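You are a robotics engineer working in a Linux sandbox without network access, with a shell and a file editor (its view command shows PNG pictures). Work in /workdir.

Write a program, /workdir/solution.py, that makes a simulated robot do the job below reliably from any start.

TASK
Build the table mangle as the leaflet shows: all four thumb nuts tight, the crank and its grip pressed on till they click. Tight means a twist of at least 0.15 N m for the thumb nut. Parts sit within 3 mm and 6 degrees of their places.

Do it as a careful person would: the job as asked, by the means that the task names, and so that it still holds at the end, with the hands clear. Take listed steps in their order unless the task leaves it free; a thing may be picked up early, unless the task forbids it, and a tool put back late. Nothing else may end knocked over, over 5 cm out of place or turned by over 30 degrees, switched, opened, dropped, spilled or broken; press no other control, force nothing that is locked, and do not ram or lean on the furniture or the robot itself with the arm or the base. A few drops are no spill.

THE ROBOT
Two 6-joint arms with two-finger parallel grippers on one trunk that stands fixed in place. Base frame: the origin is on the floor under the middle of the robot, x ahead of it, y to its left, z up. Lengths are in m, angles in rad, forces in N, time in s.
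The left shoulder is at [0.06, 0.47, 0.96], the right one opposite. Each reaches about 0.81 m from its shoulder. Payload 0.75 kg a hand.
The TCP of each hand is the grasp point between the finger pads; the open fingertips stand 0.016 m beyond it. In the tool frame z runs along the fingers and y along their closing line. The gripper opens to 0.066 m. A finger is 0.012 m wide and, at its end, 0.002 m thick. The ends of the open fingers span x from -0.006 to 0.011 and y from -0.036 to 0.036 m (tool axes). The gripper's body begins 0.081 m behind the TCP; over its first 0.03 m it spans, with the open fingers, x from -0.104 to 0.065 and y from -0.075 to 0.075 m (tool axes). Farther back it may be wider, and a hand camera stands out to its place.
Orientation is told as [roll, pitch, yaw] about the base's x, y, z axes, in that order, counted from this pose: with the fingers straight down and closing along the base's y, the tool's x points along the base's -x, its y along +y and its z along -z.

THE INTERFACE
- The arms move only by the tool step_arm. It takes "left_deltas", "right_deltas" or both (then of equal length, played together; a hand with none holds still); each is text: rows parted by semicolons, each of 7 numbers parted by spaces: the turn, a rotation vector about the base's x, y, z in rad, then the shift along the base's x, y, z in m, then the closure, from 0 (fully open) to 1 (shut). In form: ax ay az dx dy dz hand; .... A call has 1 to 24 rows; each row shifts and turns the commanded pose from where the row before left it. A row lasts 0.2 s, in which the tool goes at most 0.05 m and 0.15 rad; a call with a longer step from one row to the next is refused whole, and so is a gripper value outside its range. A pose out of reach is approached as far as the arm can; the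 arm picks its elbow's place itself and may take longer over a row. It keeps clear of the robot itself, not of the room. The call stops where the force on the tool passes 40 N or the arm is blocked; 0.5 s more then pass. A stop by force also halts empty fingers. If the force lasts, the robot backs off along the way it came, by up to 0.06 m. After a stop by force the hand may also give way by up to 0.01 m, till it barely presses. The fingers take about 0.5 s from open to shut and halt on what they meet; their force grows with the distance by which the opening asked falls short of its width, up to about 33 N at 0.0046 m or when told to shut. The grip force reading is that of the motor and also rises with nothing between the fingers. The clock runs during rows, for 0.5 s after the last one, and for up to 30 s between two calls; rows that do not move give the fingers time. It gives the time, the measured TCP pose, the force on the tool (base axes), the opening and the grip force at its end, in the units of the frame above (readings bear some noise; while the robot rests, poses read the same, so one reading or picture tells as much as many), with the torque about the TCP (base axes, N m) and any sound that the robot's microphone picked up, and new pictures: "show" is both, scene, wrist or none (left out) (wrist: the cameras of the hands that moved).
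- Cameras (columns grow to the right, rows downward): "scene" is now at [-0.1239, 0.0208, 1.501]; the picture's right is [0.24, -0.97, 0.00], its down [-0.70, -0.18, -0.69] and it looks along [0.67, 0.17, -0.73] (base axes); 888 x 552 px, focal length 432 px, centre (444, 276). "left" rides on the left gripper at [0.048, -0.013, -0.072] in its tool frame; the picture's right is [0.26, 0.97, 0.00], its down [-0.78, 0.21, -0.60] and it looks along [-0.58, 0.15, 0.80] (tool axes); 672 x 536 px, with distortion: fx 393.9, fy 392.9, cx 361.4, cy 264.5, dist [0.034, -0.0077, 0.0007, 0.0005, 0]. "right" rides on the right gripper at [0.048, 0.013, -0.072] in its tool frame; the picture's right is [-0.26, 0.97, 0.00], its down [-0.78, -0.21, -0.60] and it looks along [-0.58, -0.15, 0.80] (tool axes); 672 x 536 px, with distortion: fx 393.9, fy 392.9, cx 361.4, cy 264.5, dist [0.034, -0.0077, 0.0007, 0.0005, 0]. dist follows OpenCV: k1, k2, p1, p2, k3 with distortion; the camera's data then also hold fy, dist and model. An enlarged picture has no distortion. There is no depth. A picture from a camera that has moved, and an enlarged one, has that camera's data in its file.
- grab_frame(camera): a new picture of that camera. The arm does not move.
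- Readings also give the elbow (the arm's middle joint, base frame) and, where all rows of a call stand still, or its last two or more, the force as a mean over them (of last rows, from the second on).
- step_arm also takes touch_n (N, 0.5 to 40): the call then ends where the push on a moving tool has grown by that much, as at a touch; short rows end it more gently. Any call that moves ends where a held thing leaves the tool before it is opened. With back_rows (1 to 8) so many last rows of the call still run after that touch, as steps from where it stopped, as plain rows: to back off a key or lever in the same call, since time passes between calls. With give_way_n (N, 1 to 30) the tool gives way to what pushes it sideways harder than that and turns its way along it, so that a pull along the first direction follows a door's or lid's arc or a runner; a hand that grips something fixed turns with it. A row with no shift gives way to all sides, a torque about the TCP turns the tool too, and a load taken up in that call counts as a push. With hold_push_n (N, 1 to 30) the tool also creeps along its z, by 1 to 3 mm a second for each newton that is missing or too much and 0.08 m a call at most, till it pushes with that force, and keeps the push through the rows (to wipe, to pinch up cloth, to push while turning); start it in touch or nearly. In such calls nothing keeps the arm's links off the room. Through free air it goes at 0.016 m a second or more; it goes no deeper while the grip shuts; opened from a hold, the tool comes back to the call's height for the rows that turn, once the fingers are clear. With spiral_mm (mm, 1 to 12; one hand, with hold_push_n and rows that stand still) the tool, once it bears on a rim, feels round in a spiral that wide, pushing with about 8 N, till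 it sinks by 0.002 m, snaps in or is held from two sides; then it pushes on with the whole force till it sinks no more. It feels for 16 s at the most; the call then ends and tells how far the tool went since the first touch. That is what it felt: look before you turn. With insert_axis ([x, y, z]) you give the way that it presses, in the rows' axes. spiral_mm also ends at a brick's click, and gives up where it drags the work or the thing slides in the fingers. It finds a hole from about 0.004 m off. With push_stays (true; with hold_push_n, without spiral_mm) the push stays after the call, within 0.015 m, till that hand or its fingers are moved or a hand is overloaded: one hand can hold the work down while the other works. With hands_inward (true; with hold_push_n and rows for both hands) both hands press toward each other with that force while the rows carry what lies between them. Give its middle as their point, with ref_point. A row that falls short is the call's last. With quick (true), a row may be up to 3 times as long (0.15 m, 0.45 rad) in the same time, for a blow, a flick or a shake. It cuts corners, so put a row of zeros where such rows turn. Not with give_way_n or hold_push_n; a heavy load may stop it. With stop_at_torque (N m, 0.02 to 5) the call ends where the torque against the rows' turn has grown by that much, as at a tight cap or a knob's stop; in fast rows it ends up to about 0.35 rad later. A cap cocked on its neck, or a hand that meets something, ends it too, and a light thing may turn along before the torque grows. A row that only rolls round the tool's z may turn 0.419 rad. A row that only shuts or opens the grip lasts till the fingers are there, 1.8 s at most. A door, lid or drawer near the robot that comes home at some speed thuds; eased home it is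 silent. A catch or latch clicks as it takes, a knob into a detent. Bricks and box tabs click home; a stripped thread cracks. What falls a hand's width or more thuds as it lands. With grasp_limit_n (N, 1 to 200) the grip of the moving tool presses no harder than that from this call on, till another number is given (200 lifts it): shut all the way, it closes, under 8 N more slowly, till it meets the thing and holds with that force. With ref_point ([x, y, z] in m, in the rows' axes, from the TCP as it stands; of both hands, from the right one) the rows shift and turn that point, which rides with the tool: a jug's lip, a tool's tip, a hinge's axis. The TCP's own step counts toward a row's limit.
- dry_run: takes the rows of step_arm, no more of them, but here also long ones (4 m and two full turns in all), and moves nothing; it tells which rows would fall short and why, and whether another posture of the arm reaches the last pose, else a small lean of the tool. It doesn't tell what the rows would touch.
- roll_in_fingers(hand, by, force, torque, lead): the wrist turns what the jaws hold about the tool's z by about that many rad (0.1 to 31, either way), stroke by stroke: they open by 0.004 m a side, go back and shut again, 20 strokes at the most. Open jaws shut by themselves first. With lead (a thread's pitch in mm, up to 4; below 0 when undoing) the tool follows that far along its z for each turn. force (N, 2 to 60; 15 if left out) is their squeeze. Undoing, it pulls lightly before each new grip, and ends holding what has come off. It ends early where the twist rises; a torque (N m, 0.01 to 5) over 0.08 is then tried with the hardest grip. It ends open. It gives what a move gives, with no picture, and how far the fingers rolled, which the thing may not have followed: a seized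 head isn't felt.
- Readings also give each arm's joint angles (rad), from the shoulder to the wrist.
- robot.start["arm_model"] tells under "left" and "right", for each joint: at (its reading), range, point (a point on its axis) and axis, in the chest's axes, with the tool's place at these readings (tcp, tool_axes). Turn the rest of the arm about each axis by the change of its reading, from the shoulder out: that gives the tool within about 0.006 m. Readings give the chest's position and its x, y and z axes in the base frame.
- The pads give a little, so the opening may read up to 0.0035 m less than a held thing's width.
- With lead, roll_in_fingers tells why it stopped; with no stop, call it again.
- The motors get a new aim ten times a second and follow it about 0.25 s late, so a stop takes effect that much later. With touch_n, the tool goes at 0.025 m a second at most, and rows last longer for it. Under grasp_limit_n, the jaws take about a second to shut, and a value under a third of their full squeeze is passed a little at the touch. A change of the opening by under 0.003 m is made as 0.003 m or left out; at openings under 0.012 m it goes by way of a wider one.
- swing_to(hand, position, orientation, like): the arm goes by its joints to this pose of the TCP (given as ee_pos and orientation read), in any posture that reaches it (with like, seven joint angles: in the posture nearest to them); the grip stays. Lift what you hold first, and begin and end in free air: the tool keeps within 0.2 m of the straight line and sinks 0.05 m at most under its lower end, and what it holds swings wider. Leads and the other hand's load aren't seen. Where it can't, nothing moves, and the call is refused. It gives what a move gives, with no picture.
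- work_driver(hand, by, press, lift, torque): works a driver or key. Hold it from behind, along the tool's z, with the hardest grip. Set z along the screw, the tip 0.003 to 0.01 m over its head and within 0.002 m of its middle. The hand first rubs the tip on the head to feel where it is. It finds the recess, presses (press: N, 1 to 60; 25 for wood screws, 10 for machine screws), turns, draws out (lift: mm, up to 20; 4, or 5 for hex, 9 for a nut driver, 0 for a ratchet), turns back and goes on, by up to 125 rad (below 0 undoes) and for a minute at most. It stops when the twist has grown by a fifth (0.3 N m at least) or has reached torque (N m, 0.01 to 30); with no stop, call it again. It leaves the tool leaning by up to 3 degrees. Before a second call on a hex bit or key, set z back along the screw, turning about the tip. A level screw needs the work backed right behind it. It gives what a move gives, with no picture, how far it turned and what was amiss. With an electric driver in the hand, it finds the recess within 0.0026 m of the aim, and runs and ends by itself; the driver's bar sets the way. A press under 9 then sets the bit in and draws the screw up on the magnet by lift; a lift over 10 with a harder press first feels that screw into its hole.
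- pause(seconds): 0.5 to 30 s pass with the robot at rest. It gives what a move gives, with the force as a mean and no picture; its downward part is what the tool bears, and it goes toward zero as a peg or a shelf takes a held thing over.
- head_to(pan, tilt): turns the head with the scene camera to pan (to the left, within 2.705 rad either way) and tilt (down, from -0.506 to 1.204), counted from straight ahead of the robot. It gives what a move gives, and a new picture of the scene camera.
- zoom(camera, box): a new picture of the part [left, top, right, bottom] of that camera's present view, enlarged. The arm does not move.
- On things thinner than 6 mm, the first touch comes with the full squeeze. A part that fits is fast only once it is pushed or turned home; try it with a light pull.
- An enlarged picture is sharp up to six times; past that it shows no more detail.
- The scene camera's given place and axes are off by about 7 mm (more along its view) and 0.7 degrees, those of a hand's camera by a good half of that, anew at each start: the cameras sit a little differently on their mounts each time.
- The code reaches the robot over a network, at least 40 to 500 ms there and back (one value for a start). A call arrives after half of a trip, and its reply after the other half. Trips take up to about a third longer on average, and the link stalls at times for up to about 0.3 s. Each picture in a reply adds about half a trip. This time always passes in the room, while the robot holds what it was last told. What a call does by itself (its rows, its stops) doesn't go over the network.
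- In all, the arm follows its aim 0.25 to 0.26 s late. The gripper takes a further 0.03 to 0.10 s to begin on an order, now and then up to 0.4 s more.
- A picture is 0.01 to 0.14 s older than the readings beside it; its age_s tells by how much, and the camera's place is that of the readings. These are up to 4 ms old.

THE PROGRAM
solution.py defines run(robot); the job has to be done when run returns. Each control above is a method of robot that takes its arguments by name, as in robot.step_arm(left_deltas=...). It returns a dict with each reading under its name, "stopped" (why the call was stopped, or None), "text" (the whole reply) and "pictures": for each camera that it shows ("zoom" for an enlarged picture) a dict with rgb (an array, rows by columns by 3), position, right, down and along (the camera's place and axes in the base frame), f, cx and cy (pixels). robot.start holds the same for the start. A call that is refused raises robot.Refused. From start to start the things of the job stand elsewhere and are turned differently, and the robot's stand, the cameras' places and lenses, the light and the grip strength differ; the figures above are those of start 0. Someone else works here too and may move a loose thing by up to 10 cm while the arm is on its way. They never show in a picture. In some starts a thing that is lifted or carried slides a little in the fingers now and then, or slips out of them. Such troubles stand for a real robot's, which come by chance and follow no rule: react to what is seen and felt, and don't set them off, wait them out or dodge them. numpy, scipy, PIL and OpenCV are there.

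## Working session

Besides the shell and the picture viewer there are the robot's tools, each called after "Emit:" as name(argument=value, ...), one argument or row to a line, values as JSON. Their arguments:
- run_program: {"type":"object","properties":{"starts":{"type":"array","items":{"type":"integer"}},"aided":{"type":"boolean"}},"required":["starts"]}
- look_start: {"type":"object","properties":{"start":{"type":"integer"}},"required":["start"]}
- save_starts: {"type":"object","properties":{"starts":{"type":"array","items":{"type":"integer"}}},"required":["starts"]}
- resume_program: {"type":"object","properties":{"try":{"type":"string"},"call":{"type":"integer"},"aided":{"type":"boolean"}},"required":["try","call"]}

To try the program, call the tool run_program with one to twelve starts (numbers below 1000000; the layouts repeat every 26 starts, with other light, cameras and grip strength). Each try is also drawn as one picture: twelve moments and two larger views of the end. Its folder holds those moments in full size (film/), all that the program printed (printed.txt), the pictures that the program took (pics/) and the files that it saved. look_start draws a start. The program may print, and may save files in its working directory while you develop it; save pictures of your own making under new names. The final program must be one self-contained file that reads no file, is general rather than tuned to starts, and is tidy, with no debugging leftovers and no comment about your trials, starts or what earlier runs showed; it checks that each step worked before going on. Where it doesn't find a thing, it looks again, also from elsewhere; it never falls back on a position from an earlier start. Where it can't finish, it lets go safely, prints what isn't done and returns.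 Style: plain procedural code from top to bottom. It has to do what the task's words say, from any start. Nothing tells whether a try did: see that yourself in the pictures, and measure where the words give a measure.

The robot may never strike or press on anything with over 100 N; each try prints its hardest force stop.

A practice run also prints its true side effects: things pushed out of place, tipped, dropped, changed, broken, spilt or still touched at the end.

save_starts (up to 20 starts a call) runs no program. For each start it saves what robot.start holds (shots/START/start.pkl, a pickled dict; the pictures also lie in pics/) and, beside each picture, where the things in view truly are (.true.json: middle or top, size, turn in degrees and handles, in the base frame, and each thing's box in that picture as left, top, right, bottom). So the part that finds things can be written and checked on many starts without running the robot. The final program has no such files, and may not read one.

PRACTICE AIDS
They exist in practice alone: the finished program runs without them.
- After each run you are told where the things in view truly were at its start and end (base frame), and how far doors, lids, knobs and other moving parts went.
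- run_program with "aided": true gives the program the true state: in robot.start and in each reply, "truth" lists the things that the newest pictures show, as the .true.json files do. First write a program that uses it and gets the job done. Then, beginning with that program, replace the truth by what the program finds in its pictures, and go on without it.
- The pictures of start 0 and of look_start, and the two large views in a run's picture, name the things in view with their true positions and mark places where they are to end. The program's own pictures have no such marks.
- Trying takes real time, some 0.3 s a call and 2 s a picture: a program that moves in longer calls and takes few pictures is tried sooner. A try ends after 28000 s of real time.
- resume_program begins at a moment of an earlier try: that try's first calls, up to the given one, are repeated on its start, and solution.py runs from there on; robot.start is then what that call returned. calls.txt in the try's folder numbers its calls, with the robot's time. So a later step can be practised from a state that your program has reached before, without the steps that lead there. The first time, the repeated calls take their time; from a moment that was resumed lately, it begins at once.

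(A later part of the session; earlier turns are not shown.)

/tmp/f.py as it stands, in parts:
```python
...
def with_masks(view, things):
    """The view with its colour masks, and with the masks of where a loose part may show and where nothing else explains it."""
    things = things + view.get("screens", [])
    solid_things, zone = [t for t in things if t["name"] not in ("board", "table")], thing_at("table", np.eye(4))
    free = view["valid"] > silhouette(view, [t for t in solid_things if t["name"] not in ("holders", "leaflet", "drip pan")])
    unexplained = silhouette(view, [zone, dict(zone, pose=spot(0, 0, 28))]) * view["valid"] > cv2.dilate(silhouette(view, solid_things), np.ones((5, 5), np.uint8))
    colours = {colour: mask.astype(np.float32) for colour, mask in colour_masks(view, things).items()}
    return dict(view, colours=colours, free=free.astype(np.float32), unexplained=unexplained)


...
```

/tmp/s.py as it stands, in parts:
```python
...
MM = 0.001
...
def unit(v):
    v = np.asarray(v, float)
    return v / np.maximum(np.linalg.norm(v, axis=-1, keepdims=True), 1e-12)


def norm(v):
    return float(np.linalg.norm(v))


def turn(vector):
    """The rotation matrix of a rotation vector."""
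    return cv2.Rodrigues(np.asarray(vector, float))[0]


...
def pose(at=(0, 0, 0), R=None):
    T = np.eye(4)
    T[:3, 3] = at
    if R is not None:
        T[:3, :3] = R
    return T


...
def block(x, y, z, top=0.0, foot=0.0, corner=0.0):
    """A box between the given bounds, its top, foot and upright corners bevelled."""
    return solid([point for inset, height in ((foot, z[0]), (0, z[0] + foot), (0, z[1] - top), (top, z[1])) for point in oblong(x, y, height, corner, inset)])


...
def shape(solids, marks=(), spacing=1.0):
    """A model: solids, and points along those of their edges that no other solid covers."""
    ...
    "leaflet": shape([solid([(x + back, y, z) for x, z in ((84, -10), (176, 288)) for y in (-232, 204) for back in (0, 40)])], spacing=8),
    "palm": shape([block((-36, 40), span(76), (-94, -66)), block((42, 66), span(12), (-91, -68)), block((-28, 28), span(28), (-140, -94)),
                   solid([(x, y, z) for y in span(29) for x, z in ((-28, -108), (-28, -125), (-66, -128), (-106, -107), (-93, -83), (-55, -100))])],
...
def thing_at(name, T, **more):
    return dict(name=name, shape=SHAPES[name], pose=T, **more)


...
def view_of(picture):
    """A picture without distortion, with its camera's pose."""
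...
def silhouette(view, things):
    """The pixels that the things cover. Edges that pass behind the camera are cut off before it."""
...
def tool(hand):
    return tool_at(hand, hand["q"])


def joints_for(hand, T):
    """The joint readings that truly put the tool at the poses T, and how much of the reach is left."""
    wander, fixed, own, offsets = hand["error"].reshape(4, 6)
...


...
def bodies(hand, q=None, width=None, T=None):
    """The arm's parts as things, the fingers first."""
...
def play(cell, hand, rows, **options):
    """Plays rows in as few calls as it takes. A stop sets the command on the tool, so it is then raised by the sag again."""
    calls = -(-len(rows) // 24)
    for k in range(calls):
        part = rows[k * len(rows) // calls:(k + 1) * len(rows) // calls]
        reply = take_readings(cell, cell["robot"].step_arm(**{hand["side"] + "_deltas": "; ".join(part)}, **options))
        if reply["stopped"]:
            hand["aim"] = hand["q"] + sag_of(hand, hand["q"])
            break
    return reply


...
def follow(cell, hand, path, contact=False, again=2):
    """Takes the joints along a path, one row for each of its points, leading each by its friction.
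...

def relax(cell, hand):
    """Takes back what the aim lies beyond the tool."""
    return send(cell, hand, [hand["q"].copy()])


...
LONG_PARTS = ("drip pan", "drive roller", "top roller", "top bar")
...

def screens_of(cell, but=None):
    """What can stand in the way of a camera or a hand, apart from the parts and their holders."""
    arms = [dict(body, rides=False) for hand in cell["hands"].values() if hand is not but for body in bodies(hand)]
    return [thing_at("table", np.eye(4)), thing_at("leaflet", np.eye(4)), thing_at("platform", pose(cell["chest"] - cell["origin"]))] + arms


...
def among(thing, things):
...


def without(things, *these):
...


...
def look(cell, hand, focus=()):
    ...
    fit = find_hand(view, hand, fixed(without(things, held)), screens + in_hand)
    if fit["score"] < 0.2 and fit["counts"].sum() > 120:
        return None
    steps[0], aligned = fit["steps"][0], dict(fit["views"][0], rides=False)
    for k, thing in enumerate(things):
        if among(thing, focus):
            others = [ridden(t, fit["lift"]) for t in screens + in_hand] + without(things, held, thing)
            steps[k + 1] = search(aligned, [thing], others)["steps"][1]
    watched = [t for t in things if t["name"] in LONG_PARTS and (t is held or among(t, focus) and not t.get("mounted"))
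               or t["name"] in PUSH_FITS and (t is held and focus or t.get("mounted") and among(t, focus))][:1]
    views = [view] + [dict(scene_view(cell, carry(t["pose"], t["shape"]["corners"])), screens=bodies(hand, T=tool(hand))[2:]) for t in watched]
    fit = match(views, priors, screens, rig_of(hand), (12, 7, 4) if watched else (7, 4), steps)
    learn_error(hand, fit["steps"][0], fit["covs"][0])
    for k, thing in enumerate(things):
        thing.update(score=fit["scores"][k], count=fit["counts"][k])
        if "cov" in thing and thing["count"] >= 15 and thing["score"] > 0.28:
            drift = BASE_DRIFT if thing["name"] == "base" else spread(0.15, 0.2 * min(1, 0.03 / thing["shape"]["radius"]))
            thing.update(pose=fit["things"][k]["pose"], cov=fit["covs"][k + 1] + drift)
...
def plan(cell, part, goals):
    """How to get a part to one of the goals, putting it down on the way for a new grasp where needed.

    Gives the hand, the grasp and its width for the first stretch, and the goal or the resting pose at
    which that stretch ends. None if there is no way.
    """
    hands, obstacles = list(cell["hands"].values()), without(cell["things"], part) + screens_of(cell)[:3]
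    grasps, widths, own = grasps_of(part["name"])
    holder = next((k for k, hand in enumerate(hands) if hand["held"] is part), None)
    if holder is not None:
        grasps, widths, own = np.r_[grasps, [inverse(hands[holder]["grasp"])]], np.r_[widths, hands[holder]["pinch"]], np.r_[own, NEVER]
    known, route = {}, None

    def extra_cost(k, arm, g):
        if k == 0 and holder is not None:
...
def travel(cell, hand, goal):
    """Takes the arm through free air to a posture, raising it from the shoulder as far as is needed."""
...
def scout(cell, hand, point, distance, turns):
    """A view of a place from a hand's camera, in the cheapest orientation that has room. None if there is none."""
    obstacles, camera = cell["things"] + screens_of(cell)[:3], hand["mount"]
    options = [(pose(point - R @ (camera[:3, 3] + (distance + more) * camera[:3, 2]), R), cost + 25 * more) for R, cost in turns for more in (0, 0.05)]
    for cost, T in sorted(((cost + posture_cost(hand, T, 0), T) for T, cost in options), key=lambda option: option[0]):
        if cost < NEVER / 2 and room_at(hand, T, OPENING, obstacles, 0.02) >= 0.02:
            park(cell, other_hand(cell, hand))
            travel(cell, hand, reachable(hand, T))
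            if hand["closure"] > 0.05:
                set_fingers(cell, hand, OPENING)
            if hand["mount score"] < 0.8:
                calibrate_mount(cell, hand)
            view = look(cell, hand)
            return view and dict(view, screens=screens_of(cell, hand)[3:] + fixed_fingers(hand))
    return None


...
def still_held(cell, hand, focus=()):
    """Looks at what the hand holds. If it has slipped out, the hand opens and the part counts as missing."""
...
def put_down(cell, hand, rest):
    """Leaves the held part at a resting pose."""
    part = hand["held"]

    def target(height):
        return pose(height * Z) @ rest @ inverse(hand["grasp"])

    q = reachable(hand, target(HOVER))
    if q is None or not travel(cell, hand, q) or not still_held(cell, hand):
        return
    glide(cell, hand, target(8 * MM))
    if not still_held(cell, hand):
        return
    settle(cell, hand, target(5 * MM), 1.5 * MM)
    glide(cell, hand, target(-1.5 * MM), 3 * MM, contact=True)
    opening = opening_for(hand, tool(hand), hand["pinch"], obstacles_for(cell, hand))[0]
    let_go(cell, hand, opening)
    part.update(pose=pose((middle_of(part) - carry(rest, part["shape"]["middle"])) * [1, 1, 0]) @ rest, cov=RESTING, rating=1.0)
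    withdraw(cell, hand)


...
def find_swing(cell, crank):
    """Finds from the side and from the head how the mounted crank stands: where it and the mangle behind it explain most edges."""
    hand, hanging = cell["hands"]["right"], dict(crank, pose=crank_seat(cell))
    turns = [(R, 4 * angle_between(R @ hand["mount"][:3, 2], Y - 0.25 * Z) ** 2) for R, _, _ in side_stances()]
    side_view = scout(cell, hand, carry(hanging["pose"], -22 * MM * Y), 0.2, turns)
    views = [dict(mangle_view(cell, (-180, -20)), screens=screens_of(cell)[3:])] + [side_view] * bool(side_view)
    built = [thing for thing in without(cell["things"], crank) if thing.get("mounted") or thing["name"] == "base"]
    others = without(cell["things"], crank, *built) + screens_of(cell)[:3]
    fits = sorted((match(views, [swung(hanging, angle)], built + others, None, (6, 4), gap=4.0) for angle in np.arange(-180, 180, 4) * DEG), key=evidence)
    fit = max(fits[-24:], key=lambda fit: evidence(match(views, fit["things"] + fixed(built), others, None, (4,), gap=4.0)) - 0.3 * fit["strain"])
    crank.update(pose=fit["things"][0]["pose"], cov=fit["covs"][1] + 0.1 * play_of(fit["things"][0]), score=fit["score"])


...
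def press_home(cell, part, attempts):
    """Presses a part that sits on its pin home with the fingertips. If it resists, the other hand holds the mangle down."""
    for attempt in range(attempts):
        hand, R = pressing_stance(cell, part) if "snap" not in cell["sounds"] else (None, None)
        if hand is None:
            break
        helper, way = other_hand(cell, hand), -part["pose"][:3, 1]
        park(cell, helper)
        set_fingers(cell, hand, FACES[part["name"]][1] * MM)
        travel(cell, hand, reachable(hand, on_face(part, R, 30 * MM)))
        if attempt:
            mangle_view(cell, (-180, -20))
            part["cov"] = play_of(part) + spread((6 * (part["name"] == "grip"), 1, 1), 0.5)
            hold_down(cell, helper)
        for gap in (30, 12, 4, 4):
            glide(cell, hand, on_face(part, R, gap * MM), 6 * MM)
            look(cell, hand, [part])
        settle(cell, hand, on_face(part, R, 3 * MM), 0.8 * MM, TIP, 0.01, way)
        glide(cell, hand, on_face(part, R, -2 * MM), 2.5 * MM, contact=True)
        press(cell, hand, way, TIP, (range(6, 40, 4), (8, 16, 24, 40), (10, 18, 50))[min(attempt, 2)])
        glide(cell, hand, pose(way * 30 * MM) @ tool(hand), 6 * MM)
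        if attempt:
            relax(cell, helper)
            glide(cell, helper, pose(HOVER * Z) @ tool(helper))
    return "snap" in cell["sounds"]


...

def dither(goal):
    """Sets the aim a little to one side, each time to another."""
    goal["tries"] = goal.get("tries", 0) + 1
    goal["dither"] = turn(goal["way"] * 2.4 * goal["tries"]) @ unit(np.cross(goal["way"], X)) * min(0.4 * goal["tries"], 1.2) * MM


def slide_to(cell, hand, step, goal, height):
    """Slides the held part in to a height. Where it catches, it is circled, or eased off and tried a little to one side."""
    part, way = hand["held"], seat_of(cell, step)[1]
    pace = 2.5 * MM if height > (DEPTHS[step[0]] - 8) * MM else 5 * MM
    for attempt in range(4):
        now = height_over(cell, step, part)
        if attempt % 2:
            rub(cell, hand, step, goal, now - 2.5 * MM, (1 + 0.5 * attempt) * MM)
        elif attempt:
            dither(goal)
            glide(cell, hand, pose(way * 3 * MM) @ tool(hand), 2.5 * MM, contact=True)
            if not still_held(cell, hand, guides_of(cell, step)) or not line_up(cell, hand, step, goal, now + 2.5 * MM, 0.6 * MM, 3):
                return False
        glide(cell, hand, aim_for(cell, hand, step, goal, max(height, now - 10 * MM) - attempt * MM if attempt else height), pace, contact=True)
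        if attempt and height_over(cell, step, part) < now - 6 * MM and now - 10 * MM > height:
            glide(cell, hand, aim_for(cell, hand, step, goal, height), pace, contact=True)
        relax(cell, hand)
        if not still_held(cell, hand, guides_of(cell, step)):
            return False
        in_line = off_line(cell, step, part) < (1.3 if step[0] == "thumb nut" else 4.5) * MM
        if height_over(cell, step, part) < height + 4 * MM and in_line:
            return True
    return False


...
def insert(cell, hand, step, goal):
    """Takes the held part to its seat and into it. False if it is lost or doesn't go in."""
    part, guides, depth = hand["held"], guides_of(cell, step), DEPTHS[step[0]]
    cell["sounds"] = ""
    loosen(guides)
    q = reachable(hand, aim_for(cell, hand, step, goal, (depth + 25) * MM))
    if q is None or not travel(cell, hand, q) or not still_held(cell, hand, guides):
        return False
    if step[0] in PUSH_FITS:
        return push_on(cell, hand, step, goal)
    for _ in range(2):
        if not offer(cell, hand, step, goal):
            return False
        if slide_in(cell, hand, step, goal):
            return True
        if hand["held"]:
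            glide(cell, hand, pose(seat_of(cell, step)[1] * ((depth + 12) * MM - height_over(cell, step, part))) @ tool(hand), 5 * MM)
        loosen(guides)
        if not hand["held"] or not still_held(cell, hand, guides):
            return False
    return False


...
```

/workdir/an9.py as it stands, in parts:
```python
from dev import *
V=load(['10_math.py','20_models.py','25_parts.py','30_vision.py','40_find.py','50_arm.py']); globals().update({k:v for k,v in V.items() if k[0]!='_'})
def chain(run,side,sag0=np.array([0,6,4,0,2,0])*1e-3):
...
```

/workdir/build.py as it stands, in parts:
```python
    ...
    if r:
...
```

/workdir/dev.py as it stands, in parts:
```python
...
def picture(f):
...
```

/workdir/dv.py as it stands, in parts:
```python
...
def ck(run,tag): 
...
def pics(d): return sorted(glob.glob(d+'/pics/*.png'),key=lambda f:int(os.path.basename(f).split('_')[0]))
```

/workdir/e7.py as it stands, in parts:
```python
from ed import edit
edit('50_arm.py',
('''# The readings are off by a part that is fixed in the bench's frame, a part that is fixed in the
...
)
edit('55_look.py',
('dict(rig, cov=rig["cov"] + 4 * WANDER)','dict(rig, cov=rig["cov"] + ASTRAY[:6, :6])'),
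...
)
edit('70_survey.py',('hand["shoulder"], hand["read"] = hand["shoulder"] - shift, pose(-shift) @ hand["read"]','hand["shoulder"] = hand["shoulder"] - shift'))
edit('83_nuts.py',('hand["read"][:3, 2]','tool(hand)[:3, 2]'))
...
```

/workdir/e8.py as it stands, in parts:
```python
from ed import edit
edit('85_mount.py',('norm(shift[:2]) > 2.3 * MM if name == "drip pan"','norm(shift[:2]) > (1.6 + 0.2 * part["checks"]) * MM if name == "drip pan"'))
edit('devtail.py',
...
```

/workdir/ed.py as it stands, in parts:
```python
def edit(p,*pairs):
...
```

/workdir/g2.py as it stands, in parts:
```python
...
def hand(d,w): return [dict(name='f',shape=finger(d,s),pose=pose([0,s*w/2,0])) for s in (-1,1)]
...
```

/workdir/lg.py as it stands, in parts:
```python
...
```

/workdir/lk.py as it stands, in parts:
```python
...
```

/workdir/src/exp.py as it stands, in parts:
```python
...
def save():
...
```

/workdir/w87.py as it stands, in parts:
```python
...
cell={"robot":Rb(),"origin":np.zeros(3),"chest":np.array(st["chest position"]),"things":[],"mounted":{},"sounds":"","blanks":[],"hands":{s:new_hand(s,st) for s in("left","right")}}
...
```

```bash
cd /workdir; cat > e9.py <<'EOF'
from ed import *
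import re
edit('20_models.py',('''    "palm": shape(''','''    "counter": shape([block((150, 450), (368, 700), (-40, 152))], spacing=8),
    "palm": shape('''))
edit('55_look.py',('''def screens_of(cell, but=None):
    """What can stand in the way of a camera or a hand, apart from the parts and their holders."""
    arms = [dict(body, rides=False) for hand in cell["hands"].values() if hand is not but for body in bodies(hand)]
    return [thing_at("table", np.eye(4)), thing_at("leaflet", np.eye(4)), thing_at("platform", pose(cell["chest"] - cell["origin"]))] + arms
''','''def furniture(cell):
    return [thing_at(name, np.eye(4)) for name in ("table", "leaflet", "counter")] + [thing_at("platform", pose(cell["chest"] - cell["origin"]))]


def arms_of(cell, but=None):
    return [dict(body, rides=False) for hand in cell["hands"].values() if hand is not but for body in bodies(hand)]


def screens_of(cell, but=None):
    """What can stand in the way of a camera or a hand, apart from the parts and their holders."""
    return furniture(cell) + arms_of(cell, but)
'''),
('''    watched = [t for t in things if t["name"] in LONG_PARTS and (t is held or among(t, focus) and not t.get("mounted"))
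''','''    blind = focus and sum(count for t, count in zip(without(things, held), fit["counts"]) if among(t, focus)) < 30
    watched = [t for t in things if t["name"] in LONG_PARTS and (t is held or among(t, focus) and not t.get("mounted"))
               or t["name"] == "frame" and t is held and blind
'''))
for f in ('60_plan','70_survey','80_handle','83_nuts','84_crank'):
    p='/workdir/src/%s.py'%f; s=open(p).read()
    s=s.replace('screens_of(cell)[:3]','furniture(cell)').replace('screens_of(cell, hand)[3:]','arms_of(cell, hand)').replace('screens_of(cell)[3:]','arms_of(cell)')
    open(p,'w').write(s)
edit('85_mount.py',('''def dither(goal):
    """Sets the aim a little to one side, each time to another."""
    goal["tries"] = goal.get("tries", 0) + 1
    goal["dither"] = turn(goal["way"] * 2.4 * goal["tries"]) @ unit(np.cross(goal["way"], X)) * min(0.4 * goal["tries"], 1.2) * MM
''','''def dither(goal, part):
    """Sets the aim a little to one side, each time to another. A frame's foot is far from the fingers, so it is tried farther off."""
    part["tries"] = part.get("tries", 0) + 1
    reach = min(0.4 * part["tries"], 1.2) * (2.5 if part["name"] == "frame" else 1) * MM
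    goal["dither"] = turn(goal["way"] * 2.4 * part["tries"]) @ unit(np.cross(goal["way"], X)) * reach
'''),
('''            dither(goal)
            glide''','''            dither(goal, part)
            glide'''),
('''        if attempt:
            dither(goal)
''','''        if attempt:
            dither(goal, part)
'''),
('''< (1.3 if step[0] == "thumb nut" else 4.5) * MM
''','''< (1.3 * MM if step[0] == "thumb nut" else 4.5 * MM + norm(goal.get("dither", 0)))
'''),
('''    if q is None or not travel(cell, hand, q) or not still_held(cell, hand, guides):
        return False
    if step[0]''','''    arrived = q is not None and travel(cell, hand, q)
    if not still_held(cell, hand, guides) or not arrived:
        return False
    if step[0]'''))
edit('80_handle.py',('''    if q is None or not travel(cell, hand, q) or not still_held(cell, hand):
        return
''','''    arrived = q is not None and travel(cell, hand, q)
    if not still_held(cell, hand) or not arrived:
        return
'''))
edit('50_arm.py',('''    if reply["stopped"]:
        relax(cell, hand)
    elif''','''    if reply["stopped"]:
        relax(cell, hand)
        if again and not contact and len(path) > 1 and "limit" in reply["stopped"] and joints_for(hand, tool(hand))[1] < 70 * MM:
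            return follow_by_turns(cell, hand, np.array(path))
    elif'''),
('''def relax(cell, hand):''','''def follow_by_turns(cell, hand, path):
    """Goes on along a path with the shoulder raised first and lowered last. In a stretched arm, its friction and the elbow's together read as a great force."""
    def swing_shoulder(angle):
        angles = np.linspace(hand["q"][1], angle, 2 + int(abs(angle - hand["q"][1]) / 0.015))[1:]
        return follow(cell, hand, [np.r_[hand["q"][0], a, hand["q"][2:]] for a in angles], again=0)

    rest = path[np.abs(path - hand["q"]).sum(1).argmin():]
    reply = swing_shoulder(min(hand["q"][1], rest[:, 1].min()))
    if not reply["stopped"]:
        reply = follow(cell, hand, [np.r_[q[0], hand["q"][1], q[2:]] for q in rest], again=0)
    return reply if reply["stopped"] else swing_shoulder(path[-1][1])


def relax(cell, hand):'''))
EOF
python e9.py; grep -n "\[:3\]$\|screens_of(.*)\[" src/[0-9]*.py; grep -h "STOPPED" runs/04[01]*/log.txt runs/03[89]*/log.txt| sed 's/.*STOPPED//; s/row [0-9]*//' | cut -c1-150 | sort | uniq -c | sort -rn | head; grep -n "def norm" -A3 src/10_math.py; grep -n "^norm\|norm =" src/10_math.py; cat dv.py; cat w87.py
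```

```text
src/40_find.py:192:            found += identify(view, name, pixel, things + view.get("screens", []), thorough or SHAPES[name]["radius"] < 0.05)[:3]
src/55_look.py:133:    screens = screens_of(cell, hand) + [dict(body, margin=0.6 * MM) for body in bodies(hand, T=tool(hand))[:2]]
     17  step_arm stopped in  (right hand): the force on the tool passed its limit at 40 N (the readings are from after the stop); the commanded pose is now t
     16  step_arm stopped in  (left hand): the force on the tool passed its limit at 40 N (the readings are from after the stop); the commanded pose is now th
      9  step_arm stopped in  (left hand): the held thing left the tool; the commanded pose is now the measured one
      1  step_arm stopped in  (right hand): the held thing left the tool; the commanded pose is now the measured one
      1  step_arm stopped in  (right hand): the arm was blocked (hand on something outside); the commanded pose is now the measured one
      1  step_arm stopped in  (left hand): the force on the tool passed its limit at 50 N (the readings are from after the stop); the commanded pose is now th
      1  step_arm stopped in  (left hand): the force on the tool passed its limit at 44 N (the readings are from after the stop); the commanded pose is now th
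32:def norm(v):
33-    return float(np.linalg.norm(v))
34-
35-
from dev import *
import time
os.system('python build.py out=/tmp/s.py'); V={}; exec(open('/tmp/s.py').read(),V); globals().update({k:v for k,v in V.items() if k[0]!='_'})
def ck(run,tag): 
    d=glob.glob(f'runs/{run}*')[0]; return d,dload(sorted(glob.glob(d+f'/ck_*{tag}.pkl'))[-1])
def pics(d): return sorted(glob.glob(d+'/pics/*.png'),key=lambda f:int(os.path.basename(f).split('_')[0]))
from dev import *; exec(open("/tmp/f.py").read()); pstr=lambda T: np.round(T[:3,3]*1e3,2)
st=pickle.load(open(sorted(glob.glob('shots/*/start.pkl'))[0],'rb'))
class Rb:
    def step_arm(s,**k): return dict(st,stopped=None)
cell={"robot":Rb(),"origin":np.zeros(3),"chest":np.array(st["chest position"]),"things":[],"mounted":{},"sounds":"","blanks":[],"hands":{s:new_hand(s,st) for s in("left","right")}}
take_readings(cell,st); rng=np.random.default_rng(0)
for h in cell['hands'].values():
    print(pstr(inverse(told_pose(st,h['side']))@tool(h)))
    h['error']=np.linalg.cholesky(FIRST_ERROR)@rng.standard_normal(24)
    print(np.abs(joints_for(h,tool(h))[0]-h['q']).max())
    T=tool(h); step=np.r_[.004,-.003,.002,.01,.02,-.01]; learn_error(h,step,spread(.5,.1)); print(step_of(tool(h)@inverse(nudge(step,T[:3,3])@T),T[:3,3])*1e3)
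    shift_origin(cell,np.array([.4,.1,.75])*0); goal=pose([.01,0,0])@tool(h)
    glide(cell,h,goal); print(settle(cell,h,goal,MM)); lead=take_lead(cell,h,X); print(creep(cell,h,lead,X*MM,goal,TIP)); push(cell,h,5*X,TIP); bodies(h); travel(cell,h,PARKED[h['side']])
```

```bash
cd /workdir; sed -i 's/"limit" in reply\["stopped"\]/"force" in reply["stopped"]/' src/50_arm.py; cat > w90.py <<'EOF'
from lk import *
ims=[]
for run in ('041_start321','041_start338','041_start360','041_start329'):
    d,c=ck(run,'s00'); cell=c['cell']
    f=[p for p in pics(d) if 'scene' in p and not os.path.basename(p).startswith('000')][0]
    v=view_of(picture(f)); v['pose']=cell['scene']['pose']
    m=silhouette(v,[thing_at('counter',np.eye(4))]); im=v['rgb'].copy()
    im[(cv2.dilate(m,np.ones((3,3),np.uint8))-m)>0]=(255,0,255); ims.append(im[:330,:700])
Image.fromarray(np.vstack([np.hstack(ims[:2]),np.hstack(ims[2:])])).save('pics/m.png')
EOF
python w90.py; rm -rf ov lk log.txt
```

```text
(no output)
```

View /workdir/pics/m.png

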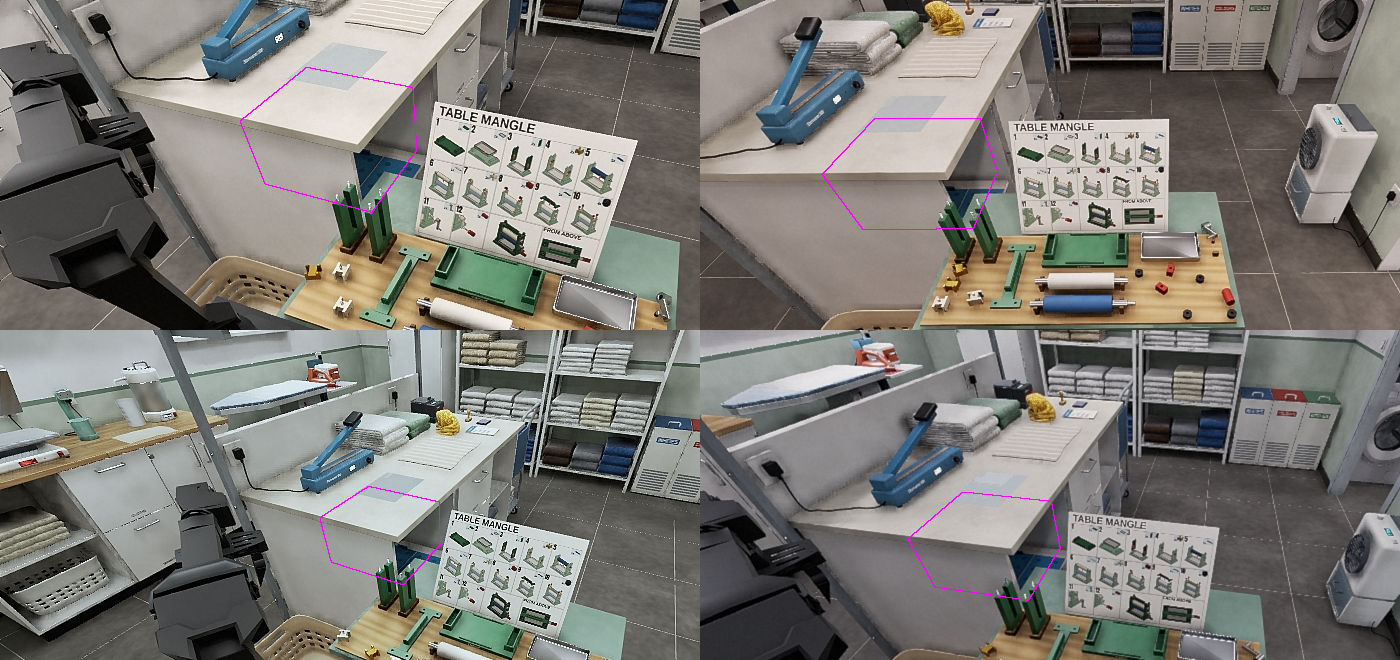

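```bash
cd /workdir; sed -i 's/not in ("holders", "leaflet", "drip pan")\])/not in ("holders", "leaflet", "counter", "drip pan")])/' src/40_find.py; grep -n '"counter"' src/*.py | cut -c1-140; grep -n "screens_of" w21.py; sed -i 's/screens_of(cell)\[:3\]/furniture(cell)/g' w21.py; (DQ=4 timeout 100 python w21.py 0 9 | tail -30 | cut -c1-220) ; python build.py final out=/tmp/f.py && python w87.py | tail -3; python chk.py | grep -v "unused local\|undefined top"; rm -rf ov lk log.txt; python build.py last=5 cap=1500
```

```text
src/20_models.py:85:    "counter": shape([block((150, 450), (368, 700), (-40, 152))], spacing=8),
src/40_find.py:105:    free = view["valid"] > silhouette(view, [t for t in solid_things if t["name"] not in ("holders", "leaflet", "counter"
src/55_look.py:12:    return [thing_at(name, np.eye(4)) for name in ("table", "leaflet", "counter")] + [thing_at("platform", pose(cell["ches
0 0:8rl 1:4l 2:0l 3:7l 4:2l 5:0l 6:0l 7:2l 8:1l 9:8rl 10:0l 11:4l 12:1l 13:1l 14:3r 15:6rl 16:23rr 17:6r 13s
9 0:1l 1:0l 2:0l 3:2l 4:11ll 5:0l 6:0l 7:1l 8:0l 9:1l 10:6rl 11:0l 12:0l 13:1l 14:1r 15:3l 16:10lr 17:1r 13s
[ 0.  0.  0. -0.  0. -0.]
0.010000000000000064
0.000977666456607113
unused []
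2705 lines
```

```bash
cd /workdir; python build.py last=9 cap=1400; grep -c "" solution.py
```

```text
2863
```

Emit:
run_program(
  starts=[338,362,350,364],
  aided=true,
)

```text
start 338: the program ran to its end; ended at 798 s after 555 calls; force stops 2, the hardest at 40 N; side effects: mangle side1 is still touched; picture: runs/042_start338/film.png
truly, at the start (base frame, m): drip pan middle [0.618, -0.075, 0.76], turned -90.0 degrees; side frame middle [0.613, 0.405, 0.829], turned -90.0 degrees; lower bearing middle [0.541, 0.471, 0.761], turned 23.0 degrees; upper bearing middle [0.445, 0.404, 0.766], turned -168.0 degrees; rubber buffer middle [0.473, -0.047, 0.759], turned 48.0 degrees; side frame middle [0.613, 0.48, 0.829], turned -90.0 degrees; lower bearing middle [0.488, 0.474, 0.761], turned -94.0 degrees; upper bearing middle [0.428, 0.48, 0.766], turned -90.0 degrees; rubber buffer middle [0.533, -0.072, 0.759], turned 163.0 degrees; drive roller middle [0.417, 0.14, 0.774], turned 0.0 degrees; top roller middle [0.487, 0.15, 0.774], turned 0.0 degrees; top bar middle [0.528, 0.33, 0.763], turned 0.0 degrees; thumb nut middle [0.394, -0.208, 0.757], turned 5.0 degrees; thumb nut middle [0.524, 0.009, 0.757], turned 42.0 degrees; thumb nut middle [0.503, -0.145, 0.757], turned 124.0 degrees; thumb nut middle [0.394, -0.104, 0.757], turned 98.0 degrees
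truly, at the end (base frame, m): drip pan middle [0.607, 0.151, 0.776], turned -90.0 degrees; side frame middle [0.596, -0.025, 0.829], turned -91.0 degrees; upper bearing middle [0.445, 0.404, 0.766], turned -168.0 degrees; rubber buffer middle [0.473, -0.047, 0.759], turned 48.0 degrees; side frame middle [0.614, 0.054, 0.874], turned -92.0 degrees; lower bearing middle [0.488, 0.474, 0.761], turned -94.0 degrees; upper bearing middle [0.428, 0.48, 0.766], turned -90.0 degrees; rubber buffer middle [0.533, -0.072, 0.759], turned 163.0 degrees; drive roller middle [0.417, 0.14, 0.774], turned 0.0 degrees; top roller middle [0.487, 0.15, 0.774], turned 0.0 degrees; top bar middle [0.528, 0.33, 0.763], turned 0.0 degrees; thumb nut middle [0.394, -0.208, 0.757], turned 5.0 degrees; thumb nut middle [0.524, 0.009, 0.757], turned 42.0 degrees; thumb nut middle [0.503, -0.145, 0.757], turned 124.0 degrees; thumb nut middle [0.394, -0.104, 0.757], turned 98.0 degrees; crank middle [0.685, -0.187, 0.755], turned -150.0 degrees
CRASH RuntimeError('time cap')

start 362: the program ran to its end; ended at 900 s after 434 calls; force stops 0; side effects: mangle high1 is still touched; picture: runs/042_start362/film.png
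truly, at the start (base frame, m): drip pan middle [0.618, -0.125, 0.76], turned -90.0 degrees; side frame middle [0.613, 0.355, 0.829], turned -90.0 degrees; lower bearing middle [0.508, 0.383, 0.761], turned 47.0 degrees; upper bearing middle [0.39, 0.297, 0.766], turned -96.0 degrees; rubber buffer middle [0.451, -0.062, 0.759], turned -108.0 degrees; side frame middle [0.613, 0.43, 0.829], turned -90.0 degrees; lower bearing middle [0.439, 0.385, 0.761], turned -171.0 degrees; upper bearing middle [0.415, 0.458, 0.766], turned 166.0 degrees; rubber buffer middle [0.513, -0.155, 0.759], turned -90.0 degrees; drive roller middle [0.417, 0.09, 0.774], turned 0.0 degrees; top roller middle [0.487, 0.1, 0.774], turned 0.0 degrees; top bar middle [0.528, 0.28, 0.763], turned 0.0 degrees; thumb nut middle [0.475, -0.112, 0.757], turned 166.0 degrees; thumb nut middle [0.389, -0.183, 0.757], turned -115.0 degrees; thumb nut middle [0.473, -0.154, 0.757], turned -141.0 degrees; thumb nut middle [0.426, -0.26, 0.757], turned -131.0 degrees
truly, at the end (base frame, m): drip pan middle [0.609, 0.099, 0.778], turned -91.0 degrees; side frame middle [0.608, 0.005, 0.845], turned -90.0 degrees; lower bearing middle [0.608, 0.195, 0.813], turned -90.0 degrees; upper bearing middle [0.39, 0.297, 0.766], turned -96.0 degrees; rubber buffer middle [0.451, -0.062, 0.759], turned -108.0 degrees; side frame middle [0.607, 0.195, 0.845], turned -90.0 degrees; lower bearing middle [0.608, 0.005, 0.813], turned -89.0 degrees; upper bearing middle [0.415, 0.458, 0.766], turned 167.0 degrees; rubber buffer middle [0.513, -0.155, 0.759], turned -90.0 degrees; drive roller middle [0.607, 0.091, 0.826], turned 0.0 degrees; top roller middle [0.608, 0.1, 0.866], turned 0.0 degrees; top bar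 middle [0.528, 0.28, 0.763], turned 0.0 degrees; thumb nut middle [0.475, -0.112, 0.757], turned 166.0 degrees; thumb nut middle [0.389, -0.183, 0.757], turned -115.0 degrees; thumb nut middle [0.473, -0.154, 0.757], turned -141.0 degrees; thumb nut middle [0.426, -0.26, 0.757], turned -131.0 degrees
CRASH RuntimeError('time cap')

start 350: the program ran to its end; ended at 932 s after 402 calls; force stops 0; side effects: none; picture: runs/042_start350/film.png
truly, at the start (base frame, m): drip pan middle [0.568, -0.075, 0.76], turned -90.0 degrees; side frame middle [0.563, 0.405, 0.829], turned -90.0 degrees; lower bearing middle [0.338, 0.336, 0.761], turned 168.0 degrees; upper bearing middle [0.378, 0.405, 0.766], turned -90.0 degrees; rubber buffer middle [0.453, -0.052, 0.759], turned 67.0 degrees; side frame middle [0.563, 0.48, 0.829], turned -90.0 degrees; lower bearing middle [0.641, 0.413, 0.756], turned -38.0 degrees; upper bearing middle [0.405, 0.456, 0.766], turned -29.0 degrees; rubber buffer middle [0.422, -0.16, 0.759], turned -106.0 degrees; drive roller middle [0.367, 0.14, 0.774], turned 0.0 degrees; top roller middle [0.437, 0.15, 0.774], turned 0.0 degrees; top bar middle [0.478, 0.33, 0.763], turned 0.0 degrees; thumb nut middle [0.37, -0.033, 0.757], turned -110.0 degrees; thumb nut middle [0.35, -0.107, 0.757], turned -38.0 degrees; thumb nut middle [0.463, -0.197, 0.757], turned 42.0 degrees; thumb nut middle [0.383, -0.188, 0.757], turned -90.0 degrees
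truly, at the end (base frame, m): drip pan middle [0.558, 0.148, 0.776], turned -90.0 degrees; side frame middle [0.573, 0.294, 0.785], turned -90.0 degrees; lower bearing middle [0.338, 0.336, 0.761], turned 168.0 degrees; upper bearing middle [0.378, 0.405, 0.766], turned -90.0 degrees; rubber buffer middle [0.453, -0.052, 0.759], turned 67.0 degrees; side frame middle [0.559, 0.055, 0.845], turned -90.0 degrees; lower bearing middle [0.641, 0.413, 0.756], turned -38.0 degrees; upper bearing middle [0.405, 0.456, 0.766], turned -29.0 degrees; rubber buffer middle [0.422, -0.16, 0.759], turned -106.0 degrees; drive roller middle [0.367, 0.14, 0.774], turned 0.0 degrees; top roller middle [0.437, 0.15, 0.774], turned 0.0 degrees; top bar middle [0.478, 0.33, 0.763], turned 0.0 degrees; thumb nut middle [0.37, -0.033, 0.757], turned -110.0 degrees; thumb nut middle [0.35, -0.107, 0.757], turned -38.0 degrees; thumb nut middle [0.463, -0.197, 0.757], turned 42.0 degrees; thumb nut middle [0.383, -0.188, 0.757], turned -90.0 degrees
CRASH RuntimeError('time cap')

start 364: the program ran to its end; ended at 803 s after 505 calls; force stops 0; side effects: none; picture: runs/042_start364/film.png
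truly, at the start (base frame, m): drip pan middle [0.618, -0.075, 0.76], turned -90.0 degrees; side frame middle [0.613, 0.405, 0.829], turned -90.0 degrees; lower bearing middle [0.541, 0.471, 0.761], turned 23.0 degrees; upper bearing middle [0.445, 0.404, 0.766], turned -168.0 degrees; rubber buffer middle [0.473, -0.047, 0.759], turned 48.0 degrees; side frame middle [0.613, 0.48, 0.829], turned -90.0 degrees; lower bearing middle [0.488, 0.474, 0.761], turned -94.0 degrees; upper bearing middle [0.428, 0.48, 0.766], turned -90.0 degrees; rubber buffer middle [0.533, -0.072, 0.759], turned 163.0 degrees; drive roller middle [0.417, 0.14, 0.774], turned 0.0 degrees; top roller middle [0.487, 0.15, 0.774], turned 0.0 degrees; top bar middle [0.528, 0.33, 0.763], turned 0.0 degrees; thumb nut middle [0.394, -0.208, 0.757], turned 5.0 degrees; thumb nut middle [0.524, 0.009, 0.757], turned 42.0 degrees; thumb nut middle [0.503, -0.145, 0.757], turned 124.0 degrees; thumb nut middle [0.394, -0.104, 0.757], turned 98.0 degrees
truly, at the end (base frame, m): drip pan middle [0.609, 0.15, 0.776], turned -90.0 degrees; side frame middle [0.608, 0.055, 0.845], turned -90.0 degrees; lower bearing middle [0.608, 0.055, 0.813], turned 90.0 degrees; upper bearing middle [0.607, 0.055, 0.882], turned -90.0 degrees; rubber buffer middle [0.473, -0.047, 0.759], turned 48.0 degrees; side frame middle [0.608, 0.245, 0.845], turned -90.0 degrees; lower bearing middle [0.608, 0.245, 0.813], turned -90.0 degrees; upper bearing middle [0.485, 0.402, 0.766], turned -75.0 degrees; rubber buffer middle [0.533, -0.072, 0.759], turned 163.0 degrees; drive roller middle [0.608, 0.142, 0.826], turned 0.0 degrees; top roller middle [0.608, 0.15, 0.866], turned 0.0 degrees; top bar middle [0.528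, 0.33, 0.763], turned 0.0 degrees; thumb nut middle [0.394, -0.208, 0.757], turned 5.0 degrees; thumb nut middle [0.524, 0.009, 0.757], turned 42.0 degrees; thumb nut middle [0.503, -0.145, 0.757], turned 124.0 degrees; thumb nut middle [0.394, -0.104, 0.757], turned 98.0 degrees
CRASH RuntimeError('time cap')
```

```bash
cd /workdir; for s in 338 350 362 364; do echo == $s; grep "=== STEP\|fit_part =\|SET_ASIDE\|STOPPED\|SEARCH_BENCH\|END" runs/042_start$s/log.txt | cut -c1-130; done
```

```text
== 338
  24   90  === STEP 0 ('drip pan', 0) real 169 cpu 50
 131  254  fit_part = True
 131  254  === STEP 1 ('frame', -1) real 425 cpu 76
 269  438  fit_part = False
 270  440     STOPPED step_arm stopped in row 3 (left hand): the force on the tool passed its limit at 40 N (the readings are from
 399  594  fit_part = False
 511  727  fit_part = False
 511  727  SET_ASIDE
 545  784      STOPPED step_arm stopped in row 4 (left hand): the force on the tool passed its limit at 40 N (the readings are fro
 555  798  END real 1402 cpu 122
== 350
  23   92  === STEP 0 ('drip pan', 0) real 186 cpu 60
 122  255  fit_part = False
 195  364  fit_part = True
 195  364  === STEP 1 ('frame', -1) real 615 cpu 102
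 214  400     STOPPED step_arm stopped in row 5 (left hand): the held thing left the tool; the commanded pose is now the measured 
 216  402  fit_part = False
 258  474  fit_part = True
 258  474  === STEP 2 ('frame', 1) real 793 cpu 114
 258  474  SEARCH_BENCH
 320  672  SEARCH_BENCH
 386  883  SEARCH_BENCH
 402  932  END real 1403 cpu 232
== 362
  24   98  === STEP 0 ('drip pan', 0) real 189 cpu 58
 119  278  fit_part = True
 119  278  === STEP 1 ('frame', -1) real 462 cpu 85
 155  355  fit_part = True
 155  355  === STEP 2 ('frame', 1) real 568 cpu 97
 195  431  fit_part = True
 195  431  === STEP 3 ('lower bearing', -1) real 684 cpu 106
 249  547  fit_part = True
 249  547  === STEP 4 ('lower bearing', 1) real 856 cpu 124
 295  640  fit_part = True
 295  640  === STEP 5 ('drive roller', 0) real 994 cpu 136
 353  744  fit_part = True
 353  744  === STEP 6 ('top roller', 0) real 1155 cpu 148
 424  873  fit_part = True
 424  873  === STEP 7 ('upper bearing', -1) real 1370 cpu 163
 434  900  END real 1402 cpu 168
== 364
  24   89  === STEP 0 ('drip pan', 0) real 180 cpu 57
 117  222  fit_part = True
 117  222  === STEP 1 ('frame', -1) real 402 cpu 84
 181  306  fit_part = True
 181  306  === STEP 2 ('frame', 1) real 541 cpu 95
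 217  360  fit_part = True
 217  360  === STEP 3 ('lower bearing', -1) real 636 cpu 104
 230  385    STOPPED step_arm stopped in row 4 (left hand): the held thing left the tool; the commanded pose is now the measured o
 277  460  fit_part = True
 277  460  === STEP 4 ('lower bearing', 1) real 820 cpu 125
 277  460  SEARCH_BENCH
 326  537  fit_part = True
 326  537  === STEP 5 ('drive roller', 0) real 942 cpu 136
 390  619  fit_part = True
 390  619  === STEP 6 ('top roller', 0) real 1086 cpu 151
 457  711  fit_part = True
 457  711  === STEP 7 ('upper bearing', -1) real 1254 cpu 167
 495  775  fit_part = True
 495  775  === STEP 8 ('upper bearing', 1) real 1361 cpu 178
 505  803  END real 1401 cpu 189
```

```bash
cd /workdir; python lg.py 042_start338 148 272 | cut -c1-170 | grep -v "LINE_UP\|line_up" | head -130
```

```text
 149 move l 25 by [1.4 -352.6 21.2] miss [1.8 0.3 -1.4]
 151 look l [-0.4 -0.2 -0.5] [0.2 -0.1 -0.3] | held 0.63/286 [5. 0.3 -0.3] [-0.3 6.7 0] | base 0.70/347 ~ ~
 151 OFFER
 152 move l 2 by [-1.8 1.5 -10.6] miss [-1. -0.5 -3.6]
 154 look l [-0.4 0.5 -0.2] ~ | held 0.69/225 [-0.4 0.1 0.2] [0 -0.4 0] | base 0.57/320 ~ ~
 157 look l ~ ~ | held 0.70/225 ~ ~ | base 0.62/322 ~ ~
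 162 settle [-0.1 1.5 -1.3 0.5 0.6 0.2] -> 0.8 in 5
 164 look l [0 -0.2 1.] ~ | held 0.69/224 ~ ~ | base 0.66/318 ~ ~
 169 settle [-0.9 -0.2 -0.6 0 0.7 0.6] -> 1.5 in 5
 171 look l [-1.6 -0.4 0.5] [0 -0.4 0.1] | held 0.71/223 [1.1 -0.1 -0.6] [-0.1 0.9 -0.1] | base 0.60/406 ~ ~
 176 settle [4.3 1.3 0.3 0.5 -0.9 0.1] -> 2.7 in 5
 178 look l [-0.9 0 0.3] ~ | held 0.69/222 ~ ~ | base 0.56/490 ~ ~
 181 settle [1.8 -2. 1. -0.4 -0.5 -1.] -> 0.5 in 3
 183 look l ~ ~ | held 0.66/221 [-0.4 0 0.3] [0 -0.3 0] | base 0.69/309 ~ ~
 183 offer = True
 183 SLIDE_IN
 184 move l 5 by [0.1 0.5 -10.9] miss [2. 0.1 5.1] C
 187 look l ~ ~ | held 0.72/201 [-0.4 0.1 0.2] [0 -0.3 0.1] | base 0.59/363 ~ ~
 188 move l 21 by [-2.9 -1.4 -1.5] miss [0.8 0.6 1.6] C
 188 rub [2. 0.3 19.4]
 189 move l 3 by [-0.8 -0.5 -7.] miss [1.6 1.3 6.2] C
 192 look l ~ ~ | held 0.69/211 [-0.3 0.1 0.2] ~ | base 0.69/285 ~ ~
 193 move l 2 by [0 -0.1 3.] miss [0.6 0.6 1.4] C
 195 look l ~ ~ | held 0.69/214 ~ ~ | base 0.69/295 ~ ~
 198 settle [-8.3 -2.7 -0.7 0 3.2 -0.5] -> 0.6 in 3
 200 look l ~ ~ | held 0.71/222 ~ ~ | base 0.60/406 ~ ~
 201 move l 5 by [0.4 -0.1 -11.7] miss [2.4 0.6 9.1] C
 204 look l [-0.3 0.2 -0.2] ~ | held 0.70/219 ~ ~ | base 0.70/299 ~ ~
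 205 move l 21 by [-2.5 -0.6 -2.] miss [1.3 1.9 0.9] C
 205 rub [0.9 1.3 19.7]
 206 move l 4 by [-1.2 -1.7 -9.5] miss [2.6 0.3 8.8] C
 209 look l ~ ~ | held 0.72/202 ~ ~ | base 0.60/386 ~ ~
 209 slide_to 13.0 False [4.1 -0.6 19.7]
 209 slide_in = False
 210 move l 3 by [-0.1 -0.3 12.1] miss [0.4 0.8 0.1]
 212 look l ~ ~ | held 0.70/219 [-0.3 0 0.1] ~ | base 0.67/177 [-0.3 0 0] ~
 212 OFFER
 215 look l ~ ~ | held 0.71/232 ~ [0 -0.3 0] | base 0.66/208 ~ ~
 216 move l 2 by [-0.2 0.5 -10.5] miss [1. -0.6 1.6]
 218 look l [0.1 0.3 0.1] ~ | held 0.71/228 ~ ~ | base 0.68/318 [0.3 0 0] ~
 222 settle [-1.5 1.3 -0.6 0.7 0.4 -0.1] -> 0.6 in 4
 224 look l [-0.1 -0.3 -0.1] ~ | held 0.72/229 ~ ~ | base 0.69/327 ~ ~
 224 offer = True
 224 SLIDE_IN
 225 move l 5 by [0 0.1 -11.1] miss [-0.3 -0.6 7.3] C
 228 look l [-0.8 -0.1 -0.2] ~ | held 0.73/224 [1. 0 -0.4] [0 0.9 -0.1] | base 0.60/396 ~ ~
 229 move l 21 by [1.3 0.7 -2.8] miss [1.3 -0.5 1.8] C
 229 rub [0.8 -1. 20.3]
 230 move l 4 by [-1.3 0.6 -8.1] miss [1.4 -1.2 6.1] C
 233 look l [0.3 -0.1 0.7] ~ | held 0.72/200 [-0.5 0.1 0.2] [-0.1 -0.4 0] | base 0.60/370 ~ ~
 234 move l 2 by [0 -0.1 3.] miss [0 0 -1.9] C
 236 look l [-0.2 -0.3 -0.1] ~ | held 0.70/217 ~ ~ | base 0.60/384 ~ ~
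 241 settle [-1.2 1.5 0.5 -0.7 1.7 0.4] -> 1.0 in 5
 243 look l [-0.1 -0.3 0.1] ~ | held 0.70/221 ~ ~ | base 0.70/314 ~ ~
 248 settle [-0.2 0.9 -0.4 0.3 1.1 0.1] -> 1.9 in 5
 250 look l [-0.2 0.7 -0.3] ~ | held 0.69/226 ~ ~ | base 0.60/418 ~ ~
 255 settle [0.8 -2.9 0.5 -0.4 -0.4 0] -> 1.2 in 5
 257 look l ~ ~ | held 0.70/226 [-0.3 0 0.1] [0 -0.4 0] | base 0.70/321 ~ ~
 258 move l 5 by [0.3 -1.3 -11.2] miss [2. -2.3 9.] C
 261 look l ~ ~ | held 0.69/221 [0.3 0.3 0] [-0.3 0.5 0.1] | base 0.69/305 ~ ~
 262 move l 21 by [-2.2 2.8 -2.3] miss [2.1 -2.8 1.9] C
 262 rub [5.1 -2.9 20.8]
 263 move l 5 by [-2.1 3. -10.4] miss [4.2 -2. 10.3] C
 266 look l ~ ~ | held 0.71/215 ~ [0.2 0.4 -0.1] | base 0.69/305 ~ ~
 266 slide_to 13.0 False [8.2 -3.8 22.2]
 266 slide_in = False
 267 move l 2 by [-0.1 -0.2 9.7] miss [1.1 -2.8 -1.1]
 269 look l ~ ~ | held 0.73/220 ~ ~ | base 0.72/177 ~ ~
 269 insert = False
 269 fit_part = False
 269 plan frame [9.1 -101.9 47.] [-0.4 -0.5 -1.5] left cost 0.7 n1 w16 z@pick [8. 0 -6.] z@stop [8. 0 -6.] goal
 269 FIT_PART
 269 INSERT
 270 STOPPED step_arm stopped in row 3 (left hand): the force on the tool passed its limit at 40 N (the readings are from after the stop); the commanded pose is now the m
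 272 move l 3 by [0.9 -1. 21.6] miss [3. -2.2 7.]
```

```bash
cd /workdir; python lg.py 042_start350 195 402 "found|STUDY|SEARCH|plan|PICK|pick|SURVEY|confirm|STOPPED|find " | cut -c1-170 | head -70; cat ov.py; grep -n "def lying_turns" -A12 src/25_parts.py; grep -n '"frame"' src/25_parts.py
```

```text
 195 plan frame [5.1 330.3 0.1] ~ left cost 1.4 n1 w16 z@pick [5. 0 -9.] z@stop [5. 0 -9.] goal
 195 plan frame [4.9 255.2 0.1] ~ left cost 1.3 n1 w16 z@pick [5. 0 -9.] z@stop [5. 0 -9.] goal
 195 PICK
 201 confirm = True
 213 pick = True
 213 plan frame [3.2 255. 37.8] [-0.1 -0.7 0.1] left cost 1.5 n1 w16 z@pick [5. 0 -9.] z@stop [5. 0 -9.] goal
 214 STOPPED step_arm stopped in row 5 (left hand): the held thing left the tool; the commanded pose is now the measured one
 216 plan frame [5.2 330.1 0] ~ left cost 1.6 n1 w16 z@pick [5. 0 -9.] z@stop [5. 0 -9.] goal
 216 PICK
 220 confirm = True
 231 pick = True
 231 plan frame [1.6 331.4 37.8] [0.7 -0.9 -0.1] left cost 1.6 n1 w16 z@pick [5. 0 -9.] z@stop [5. 0 -9.] goal
 258 SEARCH_BENCH
 263 SURVEY
 263 find missing ['frame']
 263 find missing ['frame']
 270 find missing ['frame']
 277 find missing ['frame']
 283 find missing ['frame']
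 290 find missing ['frame']
 297 find missing ['frame']
 307 find missing ['frame']
 313 find missing ['frame']
 320 find missing ['frame']
 320 SEARCH_BENCH
 324 SURVEY
 324 find missing ['frame']
 324 find missing ['frame']
 330 find missing ['frame']
 337 found frame [2.4 103.5 86.2] [-105.7 55.2 8.] r0.26 lean
 337 find missing []
 337 STUDY
 344 find missing ['frame']
 350 find missing ['frame']
 357 find missing ['frame']
 364 find missing ['frame']
 373 find missing ['frame']
 379 find missing ['frame']
 386 find missing ['frame']
 386 SEARCH_BENCH
 390 SURVEY
 390 find missing ['frame']
 390 find missing ['frame']
 396 find missing ['frame']
  File "solution.py", line 2851, in run
    if not do_step(cell, STEPS[index]):
           ~~~~~~~^^^^^^^^^^^^^^^^^^^^
  File "solution.py", line 2638, in do_step
    search_bench(cell, name)
    ~~~~~~~~~~~~^^^^^^^^^^^^
  File "solution.py", line 2751, in outer
    try: r = inner(*a, **k)
             ~~~~~^^^^^^^^^
  File "solution.py", line 1843, in search_bench
    find_parts(cell, views_round(cell, place, 0.3), furniture(cell), [name])
                     ~~~~~~~~~~~^^^^^^^^^^^^^^^^^^
  File "solution.py", line 1804, in views_round
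    return list(filter(None, [scout(cell, hand, point, distance, from_above(hand, point, spin)) for spin in (1.3, 0, -1.3)]))
                              ~~~~~^^^^^^^^^^^^^^^^^^^^^^^^^^^^^^^^^^^^^^^^^^^^^^^^^^^^^^^^^^^^
  File "solution.py", line 2751, in outer
    try: r = inner(*a, **k)
             ~~~~~^^^^^^^^^
  File "solution.py", line 1796, in scout
    view = look(cell, hand)
  File "solution.py", line 2751, in outer
    try: r = inner(*a, **k)
             ~~~~~^^^^^^^^^
  File "solution.py", line 1369, in look
    view, held = hand_view(cell, hand), hand["held"]
                 ~~~~~~~~~^^^^^^^^^^^^
from dev import *
d=glob.glob(f'runs/{sys.argv[1]}*')[0]; ims=[]; lab=[]; S=float(os.environ.get('S',1))
F=sorted(glob.glob(d+'/ov/*.jpg')); N=np.array([int(f[-8:-4]) for f in F])
for a in sys.argv[2:]:
    k=np.abs(N-int(a)).argmin(); im=Image.open(F[k]); im=im.point(lambda v:255*(v/255)**.8); ims.append(im.resize((int(im.width*S),int(im.height*S)),Image.LANCZOS)); lab.append(N[k])
sheet(ims,cols=min(len(ims),2 if S>.8 else 3 if S>.55 else 4),labels=lab)
69:def lying_turns(name, count):
70-    """The orientations in which a part lies stably, count to a full turn about the vertical."""
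71-    kind = KINDS[name]
72-    return [yaw @ turn_between(down, -Z) for down in kind["downs"]
73-            for yaw in spins(Z, count)[:1 if abs(kind.get("axis", 0 * Z) @ down) > 0.9 else count]]
74-
75-
76-def turn_apart(name, A, B):
77-    """The angle between two orientations of a part, its symmetry aside."""
78-    kind = KINDS[name]
79-    if "axis" in kind:
80-        return angle_between(A @ kind["axis"], B @ kind["axis"])
81-    return min(norm(turn_vector(A.T @ B @ same)) for same in kind["same"])
22:    "frame": dict(
```

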